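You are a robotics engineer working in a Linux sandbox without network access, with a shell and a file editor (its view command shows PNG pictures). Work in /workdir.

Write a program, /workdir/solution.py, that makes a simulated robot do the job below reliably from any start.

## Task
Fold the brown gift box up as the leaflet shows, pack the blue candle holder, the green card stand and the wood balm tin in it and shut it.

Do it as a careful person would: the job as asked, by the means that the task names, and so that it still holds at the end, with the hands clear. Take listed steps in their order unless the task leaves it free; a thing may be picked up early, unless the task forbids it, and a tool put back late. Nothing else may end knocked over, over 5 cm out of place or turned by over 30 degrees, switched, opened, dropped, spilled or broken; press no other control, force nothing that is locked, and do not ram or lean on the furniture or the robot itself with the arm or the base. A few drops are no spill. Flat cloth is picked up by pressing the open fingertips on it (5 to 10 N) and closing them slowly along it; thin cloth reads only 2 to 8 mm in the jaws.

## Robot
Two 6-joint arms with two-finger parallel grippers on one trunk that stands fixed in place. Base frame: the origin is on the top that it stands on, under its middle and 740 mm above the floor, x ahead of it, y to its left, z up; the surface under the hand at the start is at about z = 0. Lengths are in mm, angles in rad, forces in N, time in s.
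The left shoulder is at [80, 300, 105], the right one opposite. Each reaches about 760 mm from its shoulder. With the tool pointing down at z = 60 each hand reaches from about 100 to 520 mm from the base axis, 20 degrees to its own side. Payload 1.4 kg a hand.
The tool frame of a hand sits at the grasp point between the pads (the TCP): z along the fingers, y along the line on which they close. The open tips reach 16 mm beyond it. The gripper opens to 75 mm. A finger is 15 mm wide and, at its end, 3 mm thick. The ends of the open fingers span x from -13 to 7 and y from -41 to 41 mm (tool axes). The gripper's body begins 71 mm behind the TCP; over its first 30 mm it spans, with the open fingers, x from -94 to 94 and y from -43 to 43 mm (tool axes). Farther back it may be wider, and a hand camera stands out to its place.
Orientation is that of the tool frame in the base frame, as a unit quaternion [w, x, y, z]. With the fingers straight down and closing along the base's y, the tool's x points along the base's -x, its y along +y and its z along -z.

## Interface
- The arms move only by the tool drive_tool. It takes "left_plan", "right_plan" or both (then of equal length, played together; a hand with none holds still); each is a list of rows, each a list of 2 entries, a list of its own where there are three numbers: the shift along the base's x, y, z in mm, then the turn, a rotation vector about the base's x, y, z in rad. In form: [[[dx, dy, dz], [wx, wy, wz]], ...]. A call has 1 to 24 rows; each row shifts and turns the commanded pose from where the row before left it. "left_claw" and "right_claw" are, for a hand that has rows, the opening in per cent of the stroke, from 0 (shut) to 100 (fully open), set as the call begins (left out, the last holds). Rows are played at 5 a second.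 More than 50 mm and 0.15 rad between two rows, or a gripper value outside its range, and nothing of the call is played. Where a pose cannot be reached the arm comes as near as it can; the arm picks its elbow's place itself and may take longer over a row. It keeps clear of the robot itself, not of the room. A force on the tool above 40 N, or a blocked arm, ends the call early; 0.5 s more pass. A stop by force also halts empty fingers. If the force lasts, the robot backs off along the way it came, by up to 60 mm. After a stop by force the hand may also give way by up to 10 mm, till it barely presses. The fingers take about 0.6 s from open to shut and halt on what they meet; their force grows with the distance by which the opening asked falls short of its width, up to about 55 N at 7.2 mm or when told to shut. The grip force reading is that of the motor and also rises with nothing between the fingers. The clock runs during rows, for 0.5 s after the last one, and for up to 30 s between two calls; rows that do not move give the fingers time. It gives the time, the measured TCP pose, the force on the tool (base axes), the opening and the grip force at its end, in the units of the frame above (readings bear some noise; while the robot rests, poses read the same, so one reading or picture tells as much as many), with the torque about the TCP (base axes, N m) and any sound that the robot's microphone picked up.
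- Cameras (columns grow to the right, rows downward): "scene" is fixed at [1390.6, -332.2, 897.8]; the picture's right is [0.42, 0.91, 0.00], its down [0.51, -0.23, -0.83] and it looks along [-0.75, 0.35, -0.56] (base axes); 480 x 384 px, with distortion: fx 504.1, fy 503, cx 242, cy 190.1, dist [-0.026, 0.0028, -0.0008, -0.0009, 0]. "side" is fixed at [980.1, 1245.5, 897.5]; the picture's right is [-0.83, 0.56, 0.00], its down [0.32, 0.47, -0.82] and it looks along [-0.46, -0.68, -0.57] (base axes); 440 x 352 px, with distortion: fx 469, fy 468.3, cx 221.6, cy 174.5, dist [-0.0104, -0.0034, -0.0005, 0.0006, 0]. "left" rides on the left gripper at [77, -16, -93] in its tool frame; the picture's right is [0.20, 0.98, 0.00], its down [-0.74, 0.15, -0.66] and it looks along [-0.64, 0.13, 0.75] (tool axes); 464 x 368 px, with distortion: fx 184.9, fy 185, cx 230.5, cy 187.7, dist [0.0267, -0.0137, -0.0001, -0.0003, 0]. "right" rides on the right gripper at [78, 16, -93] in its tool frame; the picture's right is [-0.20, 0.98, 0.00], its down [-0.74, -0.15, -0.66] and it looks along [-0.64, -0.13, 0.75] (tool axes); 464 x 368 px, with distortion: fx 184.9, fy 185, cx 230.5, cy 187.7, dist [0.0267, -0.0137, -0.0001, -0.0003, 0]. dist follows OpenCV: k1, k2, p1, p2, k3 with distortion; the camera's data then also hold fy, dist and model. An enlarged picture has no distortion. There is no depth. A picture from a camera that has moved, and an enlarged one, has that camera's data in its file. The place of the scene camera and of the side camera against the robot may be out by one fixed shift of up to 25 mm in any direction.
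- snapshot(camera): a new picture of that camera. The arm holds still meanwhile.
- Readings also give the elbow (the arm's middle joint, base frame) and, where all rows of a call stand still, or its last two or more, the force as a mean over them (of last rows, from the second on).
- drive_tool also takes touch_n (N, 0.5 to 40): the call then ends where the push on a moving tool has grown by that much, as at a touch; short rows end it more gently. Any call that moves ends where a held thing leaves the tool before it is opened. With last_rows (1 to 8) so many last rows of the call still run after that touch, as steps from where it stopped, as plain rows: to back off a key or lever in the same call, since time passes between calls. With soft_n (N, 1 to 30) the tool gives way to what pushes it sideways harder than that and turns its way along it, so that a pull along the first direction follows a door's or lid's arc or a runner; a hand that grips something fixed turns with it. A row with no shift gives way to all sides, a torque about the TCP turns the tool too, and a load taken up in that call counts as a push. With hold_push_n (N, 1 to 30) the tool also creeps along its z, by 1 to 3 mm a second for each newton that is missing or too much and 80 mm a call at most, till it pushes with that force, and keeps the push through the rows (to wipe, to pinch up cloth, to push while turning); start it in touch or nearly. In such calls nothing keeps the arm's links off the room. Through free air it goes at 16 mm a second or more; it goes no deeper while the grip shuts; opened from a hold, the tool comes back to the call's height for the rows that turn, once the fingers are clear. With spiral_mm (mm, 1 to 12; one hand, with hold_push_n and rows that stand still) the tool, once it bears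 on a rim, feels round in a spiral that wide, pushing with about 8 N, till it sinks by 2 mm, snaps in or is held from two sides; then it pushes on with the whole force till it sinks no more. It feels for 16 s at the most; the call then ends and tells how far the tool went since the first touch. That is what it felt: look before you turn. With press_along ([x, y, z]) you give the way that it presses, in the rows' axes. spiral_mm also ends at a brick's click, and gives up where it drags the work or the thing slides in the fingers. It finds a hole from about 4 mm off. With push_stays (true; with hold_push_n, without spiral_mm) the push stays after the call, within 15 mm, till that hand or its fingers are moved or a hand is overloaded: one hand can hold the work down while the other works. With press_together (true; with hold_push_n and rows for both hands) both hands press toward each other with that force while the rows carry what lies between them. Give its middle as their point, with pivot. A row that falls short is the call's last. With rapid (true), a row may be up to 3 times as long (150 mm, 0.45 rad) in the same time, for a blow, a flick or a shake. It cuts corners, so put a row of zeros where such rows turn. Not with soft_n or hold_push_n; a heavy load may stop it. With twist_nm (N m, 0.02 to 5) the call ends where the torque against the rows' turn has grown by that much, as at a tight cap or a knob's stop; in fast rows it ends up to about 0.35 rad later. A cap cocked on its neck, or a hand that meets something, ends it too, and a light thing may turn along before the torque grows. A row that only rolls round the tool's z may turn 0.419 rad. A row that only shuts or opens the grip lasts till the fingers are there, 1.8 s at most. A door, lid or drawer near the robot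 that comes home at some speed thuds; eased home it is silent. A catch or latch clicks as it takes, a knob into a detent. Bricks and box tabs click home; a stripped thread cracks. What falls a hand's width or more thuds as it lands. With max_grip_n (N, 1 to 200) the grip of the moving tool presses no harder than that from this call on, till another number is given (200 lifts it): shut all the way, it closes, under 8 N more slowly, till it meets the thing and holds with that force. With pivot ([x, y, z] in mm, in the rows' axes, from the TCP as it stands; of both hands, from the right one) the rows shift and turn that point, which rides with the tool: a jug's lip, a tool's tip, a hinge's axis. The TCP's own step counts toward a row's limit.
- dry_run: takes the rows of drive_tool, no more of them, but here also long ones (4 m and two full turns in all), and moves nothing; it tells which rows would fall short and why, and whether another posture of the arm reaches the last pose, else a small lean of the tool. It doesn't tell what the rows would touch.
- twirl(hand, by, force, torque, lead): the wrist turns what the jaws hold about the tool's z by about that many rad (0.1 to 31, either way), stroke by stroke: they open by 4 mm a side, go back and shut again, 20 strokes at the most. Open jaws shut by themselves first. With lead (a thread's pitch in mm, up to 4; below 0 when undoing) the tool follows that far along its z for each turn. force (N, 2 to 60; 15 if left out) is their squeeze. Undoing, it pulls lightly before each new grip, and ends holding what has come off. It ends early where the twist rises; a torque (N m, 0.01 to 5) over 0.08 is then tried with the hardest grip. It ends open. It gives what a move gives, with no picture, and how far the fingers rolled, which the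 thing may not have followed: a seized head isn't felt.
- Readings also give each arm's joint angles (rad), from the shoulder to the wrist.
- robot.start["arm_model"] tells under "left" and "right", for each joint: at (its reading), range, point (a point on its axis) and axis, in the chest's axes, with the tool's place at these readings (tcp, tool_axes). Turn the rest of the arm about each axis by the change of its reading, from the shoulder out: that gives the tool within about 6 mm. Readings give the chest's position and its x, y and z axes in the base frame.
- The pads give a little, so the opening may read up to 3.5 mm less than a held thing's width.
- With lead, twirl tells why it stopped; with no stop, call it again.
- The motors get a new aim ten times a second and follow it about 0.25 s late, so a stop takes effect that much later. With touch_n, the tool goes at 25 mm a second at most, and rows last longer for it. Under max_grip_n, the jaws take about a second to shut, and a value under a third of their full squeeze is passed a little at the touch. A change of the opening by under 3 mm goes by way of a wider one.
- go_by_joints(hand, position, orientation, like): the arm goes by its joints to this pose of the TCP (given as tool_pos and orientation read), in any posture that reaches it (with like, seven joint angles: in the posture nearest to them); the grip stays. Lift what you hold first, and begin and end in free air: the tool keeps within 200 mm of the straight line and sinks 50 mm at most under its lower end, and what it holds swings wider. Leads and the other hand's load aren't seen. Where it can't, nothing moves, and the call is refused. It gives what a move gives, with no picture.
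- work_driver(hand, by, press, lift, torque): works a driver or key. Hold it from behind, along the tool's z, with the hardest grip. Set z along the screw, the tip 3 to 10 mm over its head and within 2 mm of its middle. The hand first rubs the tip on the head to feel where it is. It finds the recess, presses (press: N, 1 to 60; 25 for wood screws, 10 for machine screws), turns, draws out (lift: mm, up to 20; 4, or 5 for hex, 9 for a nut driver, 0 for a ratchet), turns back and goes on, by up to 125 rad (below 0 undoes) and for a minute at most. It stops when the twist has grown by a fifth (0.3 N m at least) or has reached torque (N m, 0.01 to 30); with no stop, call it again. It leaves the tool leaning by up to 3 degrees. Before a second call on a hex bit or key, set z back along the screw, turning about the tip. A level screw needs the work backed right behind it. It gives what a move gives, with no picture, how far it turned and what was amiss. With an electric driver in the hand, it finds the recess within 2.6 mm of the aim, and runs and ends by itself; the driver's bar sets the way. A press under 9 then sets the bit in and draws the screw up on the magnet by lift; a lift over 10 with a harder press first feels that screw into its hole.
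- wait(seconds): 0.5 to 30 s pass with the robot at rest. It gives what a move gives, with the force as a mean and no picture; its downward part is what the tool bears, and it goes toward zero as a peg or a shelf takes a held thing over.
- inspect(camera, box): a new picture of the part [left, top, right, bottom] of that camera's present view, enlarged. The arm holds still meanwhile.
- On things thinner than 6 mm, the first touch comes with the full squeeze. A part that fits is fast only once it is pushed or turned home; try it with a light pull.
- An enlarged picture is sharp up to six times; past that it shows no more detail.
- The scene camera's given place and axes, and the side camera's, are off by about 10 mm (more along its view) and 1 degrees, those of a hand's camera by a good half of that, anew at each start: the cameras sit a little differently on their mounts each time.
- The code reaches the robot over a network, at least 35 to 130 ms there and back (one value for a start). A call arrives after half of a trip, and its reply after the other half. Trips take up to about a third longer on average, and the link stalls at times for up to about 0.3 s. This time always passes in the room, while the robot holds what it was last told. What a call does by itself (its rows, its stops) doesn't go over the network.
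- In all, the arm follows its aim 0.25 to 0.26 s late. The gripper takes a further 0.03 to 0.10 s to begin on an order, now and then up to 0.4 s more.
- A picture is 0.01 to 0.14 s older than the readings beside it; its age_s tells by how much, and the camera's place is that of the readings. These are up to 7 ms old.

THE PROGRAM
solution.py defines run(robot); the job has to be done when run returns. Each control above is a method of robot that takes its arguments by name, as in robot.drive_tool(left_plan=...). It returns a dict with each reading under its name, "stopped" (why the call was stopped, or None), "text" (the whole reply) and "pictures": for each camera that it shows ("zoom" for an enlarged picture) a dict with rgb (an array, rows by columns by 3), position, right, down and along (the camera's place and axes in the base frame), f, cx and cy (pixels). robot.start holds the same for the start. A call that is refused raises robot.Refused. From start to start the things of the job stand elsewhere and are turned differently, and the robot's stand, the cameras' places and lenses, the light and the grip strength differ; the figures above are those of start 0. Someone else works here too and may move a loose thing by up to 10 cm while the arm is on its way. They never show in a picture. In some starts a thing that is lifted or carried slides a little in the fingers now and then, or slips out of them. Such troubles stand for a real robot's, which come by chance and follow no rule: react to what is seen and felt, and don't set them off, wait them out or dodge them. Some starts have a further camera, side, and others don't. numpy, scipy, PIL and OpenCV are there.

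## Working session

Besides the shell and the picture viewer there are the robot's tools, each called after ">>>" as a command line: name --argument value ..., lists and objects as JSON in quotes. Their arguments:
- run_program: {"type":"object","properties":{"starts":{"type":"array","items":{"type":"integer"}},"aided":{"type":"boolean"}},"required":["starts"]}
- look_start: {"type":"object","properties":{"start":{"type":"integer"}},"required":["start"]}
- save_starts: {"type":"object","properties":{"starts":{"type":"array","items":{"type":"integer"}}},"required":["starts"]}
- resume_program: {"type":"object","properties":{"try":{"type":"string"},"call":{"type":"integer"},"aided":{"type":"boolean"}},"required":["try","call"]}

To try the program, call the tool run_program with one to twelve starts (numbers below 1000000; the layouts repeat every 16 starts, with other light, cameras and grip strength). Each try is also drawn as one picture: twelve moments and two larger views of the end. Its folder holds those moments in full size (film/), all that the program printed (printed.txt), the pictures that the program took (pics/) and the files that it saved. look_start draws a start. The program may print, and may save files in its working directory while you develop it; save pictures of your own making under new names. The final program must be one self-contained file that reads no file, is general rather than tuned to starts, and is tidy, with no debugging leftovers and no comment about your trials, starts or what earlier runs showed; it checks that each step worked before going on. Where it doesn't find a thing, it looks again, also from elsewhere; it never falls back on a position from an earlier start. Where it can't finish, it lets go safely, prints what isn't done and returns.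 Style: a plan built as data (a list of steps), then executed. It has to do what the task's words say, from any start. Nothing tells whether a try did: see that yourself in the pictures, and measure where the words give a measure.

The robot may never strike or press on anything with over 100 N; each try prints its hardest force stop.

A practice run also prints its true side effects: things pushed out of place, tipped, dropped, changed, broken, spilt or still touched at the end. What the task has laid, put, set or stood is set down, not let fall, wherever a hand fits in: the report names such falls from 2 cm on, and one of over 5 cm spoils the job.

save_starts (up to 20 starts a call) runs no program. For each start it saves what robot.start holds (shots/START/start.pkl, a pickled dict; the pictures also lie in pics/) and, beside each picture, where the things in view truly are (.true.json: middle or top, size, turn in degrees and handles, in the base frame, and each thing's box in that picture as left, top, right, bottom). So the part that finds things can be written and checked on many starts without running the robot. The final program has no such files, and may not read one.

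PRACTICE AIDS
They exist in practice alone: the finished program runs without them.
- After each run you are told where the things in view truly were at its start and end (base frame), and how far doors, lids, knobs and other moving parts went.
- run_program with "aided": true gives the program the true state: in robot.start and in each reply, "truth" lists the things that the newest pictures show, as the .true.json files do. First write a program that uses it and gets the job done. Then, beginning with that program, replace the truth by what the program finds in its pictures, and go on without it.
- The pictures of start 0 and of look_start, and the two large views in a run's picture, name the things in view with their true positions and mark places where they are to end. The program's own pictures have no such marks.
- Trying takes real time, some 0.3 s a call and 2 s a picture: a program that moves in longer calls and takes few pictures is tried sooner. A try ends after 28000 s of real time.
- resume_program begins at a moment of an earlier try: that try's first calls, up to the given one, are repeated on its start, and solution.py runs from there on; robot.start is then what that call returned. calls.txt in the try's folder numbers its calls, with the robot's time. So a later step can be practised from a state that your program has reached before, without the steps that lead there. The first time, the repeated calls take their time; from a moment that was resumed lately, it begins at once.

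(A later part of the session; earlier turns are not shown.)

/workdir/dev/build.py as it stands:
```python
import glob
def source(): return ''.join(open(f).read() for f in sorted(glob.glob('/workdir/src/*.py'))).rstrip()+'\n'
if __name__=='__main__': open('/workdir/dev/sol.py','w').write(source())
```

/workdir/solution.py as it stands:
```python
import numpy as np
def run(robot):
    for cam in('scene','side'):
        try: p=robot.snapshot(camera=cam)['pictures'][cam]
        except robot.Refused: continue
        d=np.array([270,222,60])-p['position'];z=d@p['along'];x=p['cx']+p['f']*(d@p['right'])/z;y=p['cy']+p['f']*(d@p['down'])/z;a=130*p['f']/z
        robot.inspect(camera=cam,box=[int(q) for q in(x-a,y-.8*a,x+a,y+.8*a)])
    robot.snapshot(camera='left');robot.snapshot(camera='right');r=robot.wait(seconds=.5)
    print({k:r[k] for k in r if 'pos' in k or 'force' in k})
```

```bash
cd /workdir; wc -l src/*.py; cat src/70_pack.py
```

```text
  224 src/10_base.py
  123 src/20_carton.py
   24 src/30_see.py
  212 src/32_match.py
   37 src/34_measure.py
   66 src/36_things.py
  140 src/40_move.py
  110 src/50_look.py
  376 src/60_fold.py
  227 src/70_pack.py
  114 src/90_plan.py
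 1653 total
# ---------------------------------------------------------------- packing and shutting

COVER = ["back", "lid", "flap", "wing+", "wing-"]
SEARCHED = [(340, -10), (330, 200), (250, -60), (450, 0), (460, 180)]


class Job(Folder):
    """Packs the folded box and shuts it."""

    def __init__(self, robot):
        super().__init__(robot)
        self.packed = set()
        self.barred = []  # grips on which a finger has met something
        self.flush = False

    def over(self, x, y, heading, z, lean):
        """The left tool with its jaws across a heading, leant away from the shoulder along it."""
        return on_table(x, y, heading) @ shift(z=z) @ turn(Y, -lean) @ shift(-4, 0, 6) @ DOWN

    def find(self, thing, *expected):
        """Looks for a thing where it is expected, then all over the table."""
        for postures, (x, y) in product(LOOKOUTS[:2], [*expected, *SEARCHED]):
            postures = [(out + 12 * (y < 100), aside, roll) for out, aside, roll in postures]
            seen = sight(thing, self.views_of((x, y, 45), postures), (x, y), 180)
            if seen:
                return seen
        raise Trouble(f"the {thing.name} is not to be seen")

    def grips(self, thing, seen):
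        """The places and headings at which the jaws can take a thing, the handiest first."""
        outward = bearing(np.array([seen.x, seen.y, 0]) - self.hands.arms[LEFT].points[0])
        turns = wrapped(seen.heading - outward + np.arange(0, 180, thing.period), 180)
        return [(seen.x, seen.y, outward + angle) for angle in sorted(turns, key=abs)]

    def lean_at(self, grip):
        return self.easiest([(20,), (30,), (38,), (45,)], lambda a: [self.over(*grip, z, a) for z in (19, 80)])[0]

    def hover(self, thing, seen):
        """Brings the jaws over a thing and makes sure that it has not been moved; gives its neighbours too."""
        for _ in range(4):
            grip = self.grips(thing, seen)[0]
            self.hands.swing(LEFT, self.over(*grip, 95, self.lean_at(grip)), OPEN)
            views = [self.picture(LEFT)]
            around = {other: sight(other, views, grip[:2], 120) for other in THINGS}
            seen = around.pop(thing) or self.find(thing, grip[:2])
            if np.hypot(seen.x - grip[0], seen.y - grip[1]) < 12:
                return seen, {other: place[1:] for other, place in around.items() if place}
        raise Trouble(f"the {thing.name} does not stay in its place")

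    def pack(self, thing, in_turn=True):
        """Sets a thing down on its spot in the box. A neighbour that leaves the fingers no room goes in first."""
        hands, opening = self.hands, thing.width + 20
        seen, neighbours = self.hover(thing, self.find(thing))

        def in_the_way(grip):
            fingers = list(product((-18, -4, 10), np.outer((-1, 1), (opening / 2, opening / 2 + 6)).flat, [0]))
            return [other for other, place in neighbours.items()
                    if top_at(other, place, carry(on_table(*grip), fingers))[0].min() < 3]

        def drawbacks(grip):
            return len(in_the_way(grip)) + sum((np.abs(np.subtract(grip, old)) < 25).all() for old in self.barred)

        source = min(self.grips(thing, seen), key=drawbacks)
        first = set(in_the_way(source)) - self.packed
        if first and in_turn:
            self.pack(first.pop(), False)
        else:
            self.transfer(thing, source, opening)

    def transfer(self, thing, source, opening):
        hands, lean = self.hands, self.lean_at(source)
        goal = (*self.carton.at(*thing.spot, 0)[:2], self.carton.place[2] + 180)
        hands.swing(LEFT, self.over(*source, 70, lean), opening)
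        hands.move(LEFT, self.over(*source, 19, lean), pace=15)
        if hands.lag(LEFT) > 7:
            self.barred.append(source)
            raise Trouble(f"a finger has come down on something by the {thing.name}")
        hands.grasp(LEFT, thing.name, thing.width - 5, thing.width + 3, 40)
        hands.move(LEFT, self.over(*source, 80, lean), self.over(*goal, 80, lean), carrying=True)
        hands.move(LEFT, self.over(*goal, 18, lean), pace=15)
        hands.claw(LEFT, thing.width + 10)
        hands.move(LEFT, self.over(*goal, 90, lean))
        seen = self.find(thing, goal[:2])
        if np.hypot(seen.x - goal[0], seen.y - goal[1]) < 20:
            self.packed.add(thing)

    def hold_lid(self):
        """Raises the lid by one wing, and clamps it with the right jaws, which press the other wing flat."""
        hands = self.hands

        def fork(v, inside):
            lid = self.carton.crease("lid")
            return pointing(carry(lid, (86, -v, inside)), lid[:3, :3] @ (-sin(12), cos(12), 0), -lid[:3, 0])

        self.hold_wing(25)
        hold = inverse(self.carton.crease("lid")) @ hands.arms[LEFT].true_tool()
        arc = [pose(self.carton.way(-20 * (angle / 84) ** 3, 0, 0)) @ self.on_wing(angle, 25)
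               for angle in stages(self.carton.folds["back"], 84, 5)]
        hands.move(LEFT, *arc, force=(0, 0, -1.5), carrying=True)
        # The creases' spring keeps the wall short of the hand's arc, and the box slides a little instead.
        self.carton.folds.update(back=67, lid=13)
        self.carton.place[:2] += (hands.arms[LEFT].true_tool() - self.carton.crease("lid") @ hold)[:2, 3]
        hands.swing(RIGHT, fork(175, 4), 40)
        self.glance()
        hands.move(RIGHT, fork(104, 3))
        hands.move(RIGHT, fork(88, 4), fork(74, 9), fork(60, 9), pace=8)
        hands.move(RIGHT, fork(48, 5), claw=24, pace=4)
        hands.move(RIGHT, fork(46, 3), claw=0, pace=4)
        hands.grasp(RIGHT, "lid", 3, 9)
        self.carton.folds["wing+"] = 175
        hands.claw(LEFT, 28)
        hands.move(LEFT, hands.goals[LEFT] @ shift(z=-40))
        hands.move(LEFT, pose(self.carton.way(0, -28, 10)) @ hands.goals[LEFT], claw=0)

    def glance(self):
        """Measures the box and its raised lid from where the hands are."""
        match = self.fit_lid([self.picture(LEFT), self.picture(RIGHT)])
        if match.share > 0.4:
            self.carton = match.carton

    def fit_lid(self, views):
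        return Match(views, self.carton, (1.5, 0.006), (8, 2), ("back", "lid", "wing+", "wing-"), (24, 12, 4, 2.5, 2))

    def on_flap(self, lid, fold=114, off=0):
        flap = self.carton.folded({"back": 90, "lid": lid}).crease("flap", fold)
        return pointing(carry(flap, (np.interp(lid, (72, 79), (29, 22)), 0, -CARD / 2 - off)),
                        self.carton.way(-0.45, 0, -1), self.carton.way(0, -1, 0)) @ shift(y=3)

    def on_lid(self, lid, off=0):
        return pointing(carry(self.carton.folded({"back": 90}).crease("lid", lid), (120, 25, -CARD / 2 - off)),
                        self.carton.way(-0.2, 0, -1), self.carton.way(0, -1, 0))

    def touch_lid(self):
        """Takes the left fingertips from the tucked flap onto the lid."""
        clear = self.on_flap(79, 92, 7)
        self.hands.move(LEFT, clear, shift(z=40) @ clear, self.on_lid(79, 20))
        self.hands.move(LEFT, self.on_lid(79), force=(0, 0, -1), pace=6)
        self.carton.folds.update({"back": 90, "lid": 79, "flap": 90, "wing+": 104})

    def press_lid(self):
        """Presses the lid down for as long as it gives way."""
        hands = self.hands
        for lid in (83, 87, 90):
            if hands.lag(LEFT) < 4:
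                hands.move(LEFT, self.on_lid(lid), force=(0, 0, -3 if lid < 90 else -7), pace=5)
        self.flush = hands.lag(LEFT) < 4
        if self.flush:
            self.carton.folds["lid"] = 90
        hands.move(LEFT, shift(z=30) @ hands.goals[LEFT], pace=5)
        hands.rise(LEFT, 140)
        hands.park(RIGHT)

    def shut(self):
        """The right hand brings the lid down, while the left one tucks the free wing and the flap in."""
        hands = self.hands

        def at(lid, back=90):
            return self.carton.folded({"back": back, "lid": lid})

        def holding(lid, back=90):
            return shift(z=-1) @ at(lid, back).crease("lid") @ hold

        def on_wing(lid, fold=108, off=0):
            return pointing(carry(at(lid).crease("wing-", fold), (30, -10, -CARD / 2 - off)),
                            self.carton.way(-0.3, 0.4, -1), self.carton.way(0, 1, 0), 5)

        def tuck(on, lids, push):
            hands.play({LEFT: hands.route(LEFT, map(on, lids), self.carton.way(*push), 8),
                        RIGHT: hands.route(RIGHT, map(holding, lids), -self.carton.way(*push), 8)})

        def measure_hold():
            self.glance()
            return inverse(self.carton.crease("lid")) @ hands.arms[RIGHT].true_tool()

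        self.hold_lid()
        hands.swing(LEFT, pose(self.carton.way(0, -22, 10)) @ on_wing(24, 55, 22))
        hold = measure_hold()
        start = np.array([self.carton.folds["lid"], self.carton.folds["back"]])
        hands.move(RIGHT, *[holding(*start + part * ((24, 90) - start)) for part in stages(0, 1, 0.12)], carrying=True)
        self.carton = at(24)
        hold = measure_hold()
        hands.move(LEFT, on_wing(24, 35, 14), on_wing(24, 55, 8))
        tuck(on_wing, [24], (0, 2, 0))
        tuck(on_wing, stages(24, 52, 2.5), (0, 2, 0))
        hands.move(LEFT, on_wing(52, 70, 15), shift(z=90) @ on_wing(52, 70, 15))
        for lid in (52, 76, 76):
            hands.move(RIGHT, *map(holding, stages(lid, 64, 4)), carrying=True)
            self.carton = at(64).folded({"wing-": 88})
            hold = measure_hold()
            hands.swing(LEFT, shift(z=50) @ self.on_flap(64, 45, 15))
            hands.move(LEFT, self.on_flap(64, 45, 8), self.on_flap(64, 75))
            tuck(self.on_flap, [64], (-2, 0, 0))
            tuck(self.on_flap, stages(64, 79, 2), (-2, 0, 0))
            if hands.lag(RIGHT) < 5:
                break
            hands.move(LEFT, self.on_flap(79, 75, 25), shift(z=70) @ self.on_flap(79, 75, 60))
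        self.touch_lid()

        # The right jaws leave low, so that the flattened wing unfolds inside the wall.
        opened = shift(z=10) @ hands.goals[RIGHT]
        hands.move(RIGHT, opened, opened, claw=32, pace=4, force=(0, 0, -1.5))
        for sunk, out in ((4, 15), (8, 30)):
            hands.move(RIGHT, shift(z=-sunk) @ opened @ shift(z=-out), pace=8, force=(0, 0, -1.5))
        hands.move(RIGHT, opened @ shift(z=-70), pace=10)
        self.press_lid()

    def tuck_flap(self):
        """Shuts a lid that stands ajar: the right hand presses it down while the left one tucks the flap."""
        hands, slant = self.hands, min(76, self.carton.folds["back"] + self.carton.folds["lid"] - 90)
        start = max(slant, 64)

        def pressing(lid, off=0):
            frame = self.carton.folded({"back": 90}).crease("lid", lid)
            return (pointing(carry(frame, (48, -55, -CARD / 2 - off)), self.carton.way(0.15, -1, -0.5), -Z, 5),
                    frame[:3, 2] * (0 if off else 4))

        hands.swing(RIGHT, pressing(slant, 45)[0], 0)
        hands.move(RIGHT, pressing(slant, 10))
        hands.move(RIGHT, *map(pressing, stages(slant, start, 3)), pace=5)
        hands.swing(LEFT, shift(z=50) @ self.on_flap(start, 55, 15), 0)
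        hands.move(LEFT, self.on_flap(start, 55, 8), self.on_flap(start, 85))
        hands.move(LEFT, self.on_flap(start), force=self.carton.way(-2.5, 0, 0), pace=4)
        hands.play({LEFT: hands.route(LEFT, map(self.on_flap, stages(start, 80, 2)), self.carton.way(-2.5, 0, 0), 8),
                    RIGHT: hands.route(RIGHT, map(pressing, stages(start, 80, 2) + 3), pace=8)})
        self.touch_lid()
        hands.move(RIGHT, pressing(80, 45))
        self.press_lid()
```

```bash
cd /workdir; python3 dev/build.py; cp dev/sol.py solution.py; cat src/90_plan.py src/10_base.py src/20_carton.py
```

```text
# ---------------------------------------------------------------- the plan

# A step is tried until its check holds. After each try the carton is looked at, the watched panels above all.
# After a failed try the plan goes back by so many steps; a step that is not vital may stay short of its check.
Step = namedtuple("Step", "what action check watched place tries back vital", defaults=((), None, 3, 0, True))


def do(method, *arguments):
    return lambda job: method(job, *arguments)


def folded(name, least):
    return lambda job: job.carton.folds[name] >= least


def lies_at(place):
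    return lambda job: job.away_from(place) < 24


def creasing(what, name, place, *alongs):
    return Step(f"crease {what}", do(Job.crease, name, alongs), folded(name, 50), [name], place, tries=12)


def bending(what, method, name, least):
    return Step(what, do(method, name), folded(name, least), [name], FRONT_PLACE, tries=2, vital=False)


def packing(thing):
    return Step(f"pack the {thing.name}", do(Job.pack, thing), lambda job: thing in job.packed, tries=5)


def is_rolled(job):
    return job.carton.folds["front"] > 80 and job.carton.folds["top"] + job.carton.folds["inner"] > 160


def is_locked(job):
    return job.hands.clicks >= 2


def is_shut(job):
    return job.flush and all(job.carton.folds[name] > (85 if name in LONG_FOLDS else 40) for name in COVER)


PLAN = [
    Step("find the blank", Job.survey, lambda job: job.carton is not None, ["side-"]),
    creasing("the first side", "side-", None, 0, -25, -45),
    Step("free the blank from what lies on it", Job.draw_out, lambda job: job.overlap is None, ["side-"], vital=False),
    Step("turn the front to the right hand", do(Job.bring, TO_FRONT_PLACE), lies_at(FRONT_PLACE)),
    creasing("the second side", "side+", FRONT_PLACE, 0),
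    bending("stand the first side up", Job.press_side, "side-", 82),
    bending("stand the second side up", Job.press_side, "side+", 82),
    bending("turn the second back ear in", Job.turn_ear, "back ear+", 70),
    bending("turn the second front ear in", Job.turn_ear, "front ear+", 70),
    bending("turn the first back ear in", Job.turn_ear, "back ear-", 70),
    bending("turn the first front ear in", Job.turn_ear, "front ear-", 70),
    bending("right the first side", Job.right_side, "side-", 80),
    Step("roll the front wall over the ears", Job.roll_front, is_rolled, ["front", "inner"], FRONT_PLACE, back=5),
    Step("press the tabs into the slots", Job.lock_front, is_locked, ["inner"], FRONT_PLACE, back=1),
    bending("square the second back ear", Job.sweep_ear, "back ear+", 84),
    bending("square the first back ear", Job.sweep_ear, "back ear-", 84),
    Step("turn the lid to the left hand", do(Job.bring, TO_LID_PLACE), lies_at(LID_PLACE), ["wing+"]),
    creasing("the first wing", "wing+", LID_PLACE, -14),
    creasing("the second wing", "wing-", LID_PLACE, 14),
    creasing("the flap", "flap", LID_PLACE, 0),
    Step("raise the back wall", Job.raise_back, folded("back", 8), ["back"]),
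    packing(HOLDER),
    packing(STAND),
    packing(TIN),
    Step("bring the lid down, wings and flap inside", Job.shut, folded("lid", 45), COVER, tries=4),
    Step("press the lid shut", Job.tuck_flap, is_shut, COVER, back=1),
]


def attempt(job, step):
    doubt = False
    try:
        if step.place and not lies_at(step.place)(job):
            job.bring([step.place])
            job.look(*step.watched)
        if job.carton and not set(step.watched) <= set(job.watched):
            job.look(*step.watched)
        step.action(job)
    except Trouble as trouble:
        print(f"{step.what}: {trouble}")
        job.let_go()
        doubt = True
    if job.carton:
        job.look(*step.watched, doubt=doubt)


def execute(job, plan, index=0):
    """Works through a plan; returns the steps that are left undone."""
    tries = [0] * len(plan)
    try:
        while index < len(plan):
            step = plan[index]
            if step.check(job) or tries[index] == step.tries and not step.vital:
                index += 1
            elif tries[index] == step.tries:
                break
            else:
                tries[index] += 1
                attempt(job, step)
                if not step.check(job):
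                    index -= step.back
    except Trouble as trouble:
        print(f"Giving up: {trouble}")
        job.let_go()
    return plan[index:]


def run(robot):
    undone = execute(Job(robot), PLAN)
    print("Not done: " + "; ".join(step.what for step in undone) if undone else "The box is packed and shut.")
"""Folds the gift box, packs the candle holder, the card stand and the balm tin, and shuts it.

Lengths are in mm, forces in N, fold angles in degrees and joint angles in rad.
Poses are 4 x 4 matrices.
"""
import re
from collections import namedtuple
from contextlib import suppress
from functools import lru_cache
from itertools import product

import cv2
import numpy as np
from scipy.optimize import least_squares
from scipy.spatial.transform import Rotation

X, Y, Z = np.eye(3)
LEFT, RIGHT = "left", "right"


class Trouble(Exception):
    """A step did not work."""


# ---------------------------------------------------------------- geometry

def sin(degrees):
    return np.sin(np.radians(degrees))


def cos(degrees):
    return np.cos(np.radians(degrees))


def bearing(vector):
    return np.degrees(np.arctan2(vector[1], vector[0]))


def wrapped(degrees, period=360):
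    return (degrees + period / 2) % period - period / 2


def stages(start, end, step):
    """Values from just after start up to end, at most a step apart."""
    return np.linspace(start, end, int(abs(end - start) / step) + 2)[1:]


def unit(vector):
    vector = np.asarray(vector, float)
    return vector / (np.linalg.norm(vector, axis=-1, keepdims=True) + 1e-12)


def cross(a, b):
    a, b = np.asarray(a), np.asarray(b)
    return a[..., [1, 2, 0]] * b[..., [2, 0, 1]] - a[..., [2, 0, 1]] * b[..., [1, 2, 0]]


def pose(position=(0, 0, 0), axes=np.eye(3)):
    result = np.eye(4)
    result[:3, :3], result[:3, 3] = axes, position
    return result


def shift(x=0, y=0, z=0):
    return pose((x, y, z))


def turn(axis, degrees, point=(0, 0, 0)):
    """The rotation about a line through a point."""
    x, y, z = axis
    skew = np.array([[0, -z, y], [z, 0, -x], [-y, x, 0]])
    angle = np.radians(degrees)
    axes = np.eye(3) + np.sin(angle) * skew + (1 - np.cos(angle)) * skew @ skew
    return pose(point - axes @ point, axes)


def twist(six):
    return pose(six[:3], Rotation.from_rotvec(six[3:]).as_matrix())


def untwist(frame):
    return np.r_[frame[:3, 3], Rotation.from_matrix(frame[:3, :3]).as_rotvec()]


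def inverse(frame):
    return pose(-frame[:3, :3].T @ frame[:3, 3], frame[:3, :3].T)


def carry(frame, points):
    return np.asarray(points, float) @ frame[:3, :3].T + frame[:3, 3]


def difference(start, end):
    """Shift and rotation vector, in the outer axes, that lead from one pose to another."""
    return untwist(pose(end[:3, 3] - start[:3, 3], end[:3, :3] @ start[:3, :3].T))


def advance(frame, six):
    return pose(frame[:3, 3] + six[:3], twist(six)[:3, :3] @ frame[:3, :3])


def squared_up(columns):
    return Rotation.from_matrix(np.array(columns, float).T).as_matrix()


def on_table(x, y, heading):
    return shift(x, y) @ turn(Z, heading)


DOWN = turn(Y, 180)


# ---------------------------------------------------------------- arms

JOINTS = [0, 1, 3, 4, 5, 6]
STIFFNESS = np.array([200, 200, 200, 16, 14, 12])  # N m per rad
WRIST_PLAY = 0.0042  # rad to either side
WRIST_ROOM = 0.06  # rad kept off the end of the wrist's pitch
STRETCHED = 0.3  # rad of the elbow, under which the arm is too nearly straight
TIP = 16  # from the TCP to the fingertips
OPEN = 75
# Spread of what the readings hide: joint offsets, the arm's mount and the camera's mount.
ERROR_SPREAD = np.r_[0.008, 0.012, 0.008, [0.035] * 3, [4] * 3, [0.011] * 3, [4] * 3, [0.007] * 3]


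class Arm:
    """Kinematics of one arm, with the errors that its readings do not show."""

    def __init__(self, start, side):
        model, chest = start["arm_model"][side], np.array(start["chest position"])
        self.side = side
        self.home = np.array(model["at"])[JOINTS]
        self.limits = np.array(model["range"])[JOINTS]
        self.points = np.array(model["point"])[JOINTS] + chest
        self.axes = unit(np.array(model["axis"])[JOINTS])
        self.tool = pose(np.array(model["tcp"]) + chest, squared_up(model["tool_axes"]))
        self.errors = np.zeros(len(ERROR_SPREAD))
        self.take(start)
        self.aim = self.joints
        self.mount = inverse(self.forward(self.joints)) @ View(start["pictures"][side]).frame

    def take(self, reply):
        w, *xyz = reply[self.side + "_orientation"]
        tool = pose(reply[self.side + "_tool_pos"], Rotation.from_quat([*xyz, w]).as_matrix())
        self.joints = self.solve(tool, np.array(reply[self.side + "_joint angles"])[JOINTS])
        self.opening = reply[self.side + "_opening"]
        self.force = np.array(reply[self.side + "_contact_force"])

    def chain(self, joints):
        """The tool's pose, and a point on and the direction of each joint's axis."""
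        frame, points, axes = np.eye(4), [], []
        for point, axis, angle in zip(self.points, self.axes, np.degrees(joints - self.home)):
            points.append(carry(frame, point))
            axes.append(frame[:3, :3] @ axis)
            frame = frame @ turn(axis, angle, point)
        return frame @ self.tool, np.array(points), np.array(axes)

    def forward(self, joints):
        return self.chain(joints)[0]

    def solve(self, target, joints):
        for _ in range(60):
            tool, points, axes = self.chain(joints)
            miss = difference(tool, target) * [1, 1, 1, 200, 200, 200]
            if np.linalg.norm(miss) < 0.03:
                break
            slope = np.hstack([cross(axes, tool[:3, 3] - points), 200 * axes])
            step = np.linalg.solve(slope @ slope.T + 20 * np.eye(6), slope @ miss)
            joints = joints + step * min(1, 0.4 / np.abs(step).max())
        return joints

    def room(self, target):
        """By how many degrees the joints stay off their ends with the tool at a pose."""
        joints = self.solve(inverse(self.stand) @ target, self.home)
        miss = np.linalg.norm(difference(self.stand @ self.forward(joints), target)[:3])
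        joints = joints - self.errors[:6]
        return np.degrees(np.minimum(joints - self.limits[:, 0], self.limits[:, 1] - joints).min()) - 20 * miss

    def held(self, position, out=0, aside=0, roll=0):
        """The tool pointing down, leant away from the shoulder and aside, and rolled."""
        return (pose(position) @ turn(Z, bearing(position - self.points[0])) @ turn(Y, -out) @ turn(X, aside)
                @ turn(Z, roll) @ DOWN)

    def hidden(self, joints):
        """How far the links stand from what the motors read: offsets, and play taken up by weight."""
        tool, points, axes = self.chain(joints)
        weight_at = 0.37 * points[5] + 0.63 * carry(tool, (-44, 0, -90))
        levers = (cross(weight_at - points[3:5], -Z) * axes[3:5]).sum(1)
        return self.errors[:6] + np.r_[0, 0, 0, WRIST_PLAY * np.tanh(levers / 5), 0]

    @property
    def stand(self):
        return pose(self.points[0]) @ twist(self.errors[6:12]) @ pose(-self.points[0])

    def true_tool(self, joints=None):
        joints = self.joints if joints is None else joints
        return self.stand @ self.forward(joints + self.hidden(joints))

    def true_camera(self, joints):
        return self.true_tool(joints) @ self.mount @ twist(self.errors[12:])

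    def order(self, target, near, force=(0, 0, 0)):
        """The motor angles at which the tool truly stands at a pose while its tips exert a force.

        Where the arm does not bend or stretch that far, the tool leans about its tips.
        """
        target = inverse(self.stand) @ target
        for _ in range(25):
            joints = self.solve(target, near)
            tool, points, axes = self.chain(joints)
            excess = joints[3] + max(0, -self.errors[3]) + WRIST_ROOM - self.limits[3, 1]
            if joints[2] < STRETCHED and joints[3] > 0.5:
                excess = max(excess, 0.06)
            if excess < 0.003:
                break
            target = turn(axes[3], -np.degrees(min(0.1, 0.6 * excess)), carry(target, TIP * Z)) @ target
        torques = cross(axes, carry(tool, TIP * Z) - points) @ np.asarray(force) / 1000
        motors = joints - self.hidden(joints)
        low, high = self.limits.T + [[0.01], [-0.01]]
        if np.linalg.norm(difference(tool, target)[:3]) > 8 or np.abs(motors - np.clip(motors, low, high)).max() > 0.15:
            raise Trouble(f"the {self.side} hand does not reach there")
        return np.clip(motors + torques / STIFFNESS, low, high)


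# ---------------------------------------------------------------- the carton

CARD = 3.0  # thickness


def both_halves(half):
    return half + [(u, -v) for u, v in reversed(half)]


def list_panels():
    """name: (parent, point on the crease, direction away from it, outline) on the flat blank.

    The origin is the middle of the floor; x leads to the front wall and y to the side marked +.
    """
    panels = {
        "floor": (None, (0, 0), (1, 0), both_halves([(81.5, 86.5), (-81.5, 86.5)])),
        "front": ("floor", (81.5, 0), (1, 0), both_halves([(130.7, 88.2), (81.5, 88.2)])),
        "top": ("front", (130.7, 0), (1, 0), both_halves([(137.4, 84), (130.7, 84)])),
        "inner": ("top", (137.4, 0), (1, 0),
                  both_halves([(184, 30), (187, 32), (187, 64), (184, 66), (184, 81.3), (137.4, 84)])),
        "back": ("floor", (-81.5, 0), (-1, 0), both_halves([(-81.5, 86.6), (-131, 86.6)])),
        "lid": ("back", (-131, 0), (-1, 0), both_halves([(-131, 82.3), (-282.5, 82.3)])),
        "flap": ("lid", (-282.5, 0), (-1, 0), both_halves([(-282.5, 77), (-322.8, 65.5)])),
    }
    paired = {
        "side": ("floor", (0, 86.5), (0, 1), [(78.4, 86.5), (78.4, 135.8), (-78.4, 135.8), (-78.4, 86.5)]),
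        "front ear": ("side", (78.4, 86.5), (1, 0),
                      [(78.4, 90), (137.7, 90), (137.7, 124), (118, 133.7), (78.4, 133.7)]),
        "back ear": ("side", (-78.4, 86.5), (-1, 0),
                     [(-78.4, 133.7), (-114.5, 133.7), (-134, 123.7), (-134, 90), (-78.4, 90)]),
        "wing": ("lid", (-206, 82.3), (0, 1),
                 [(-137, 82.3), (-138.6, 90.5), (-144, 99), (-153, 107), (-165.5, 115.5), (-181.4, 123),
                  (-260, 123), (-275.5, 82.3)]),
    }
    for mark, sign in (("+", 1), ("-", -1)):
        for name, (parent, (u, v), (du, dv), outline) in paired.items():
            panels[name + mark] = (parent + mark if parent in paired else parent, (u, sign * v),
                                   (du, sign * dv), [(a, sign * b) for a, b in outline][::sign])
    return panels


PANELS = list_panels()
NAMES = list(PANELS)
SLOTS = [[(72.6, v - 18.5), (72.6, v + 18.5), (77.3, v + 18.5), (77.3, v - 18.5)] for v in (48, -48)]


def depth(name):
    """How far a panel reaches out from its crease."""
    _, point, outward, outline = PANELS[name]
    return ((np.array(outline) - point) @ outward).max()


@lru_cache(maxsize=256)
def bend(name, angle):
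    _, point, outward, _ = PANELS[name]
    return turn(cross([*outward, 0], Z), angle, np.array([*point, CARD / 2]))


class Blank:
    """The flat blank: which panel lies where, and points along the edges of the panels."""

    def __init__(self):
        self.map = np.full((1400, 1400), -1, np.int16)
        outlines = [(i, panel[3]) for i, panel in enumerate(PANELS.values())]
        for index, outline in outlines + [(-1, slot) for slot in SLOTS]:
            cv2.fillPoly(self.map, [np.round(2 * np.array(outline) + 700).astype(np.int32)], index)
        samples = []
        for index, outline in outlines + [(0, slot) for slot in SLOTS]:
            for a, b in zip(np.array(outline, float), np.roll(outline, -1, 0)):
                count = int(np.linalg.norm(b - a) / 4)
                samples += [(index, *(a + (b - a) * (k + 0.5) / count), CARD, *unit(b - a), 0) for k in range(count)]
        samples = np.array(samples)
        beyond = self.panel_at(samples[:, 1:4] + cross(samples[:, 4:], Z))
        kept = (beyond < 0) | (np.arange(len(beyond)) % 2 == 0)
        self.owner, self.points, self.along = samples[kept, 0].astype(int), samples[kept, 1:4], samples[kept, 4:]
        self.outward = cross(self.along, Z)
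        self.cut = beyond[kept] < 0
        self.crease = np.where(self.cut, 0, np.maximum(self.owner, beyond[kept]))

    def panel_at(self, points):
        cells = np.clip(np.round(2 * points[..., :2] + 700), 0, 1399).astype(int)
        return self.map[cells[..., 1], cells[..., 0]]


BLANK = Blank()


class Carton:
    """Where the carton lies and how far each crease is folded."""

    def __init__(self, place, folds=None):
        self.place = np.array(place, float)
        self.folds = dict(folds or dict.fromkeys(PANELS, 0.0))

    @property
    def frame(self):
        return on_table(*self.place)

    def at(self, u, v, z):
        return carry(self.frame, (u, v, z))

    def way(self, u, v, z):
        return self.frame[:3, :3] @ (u, v, z)

    def folded(self, folds):
        return Carton(self.place, {**self.folds, **folds})

    def panel(self, name, angle=None):
        """Takes points of the flat blank to where this panel has them."""
        if name == "floor":
            return self.frame
        return self.panel(PANELS[name][0]) @ bend(name, self.folds[name] if angle is None else angle)

    def crease(self, name, angle=None):
        """A panel's own frame: origin on its crease, x out along it, z off its inner face."""
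        _, point, outward, _ = PANELS[name]
        return self.panel(name, angle) @ shift(*point, CARD / 2) @ turn(Z, bearing(outward))

    def panels(self):
        frames = {"floor": self.frame}
        for name in NAMES[1:]:
            frames[name] = frames[PANELS[name][0]] @ bend(name, self.folds[name])
        return np.array(list(frames.values()))
```

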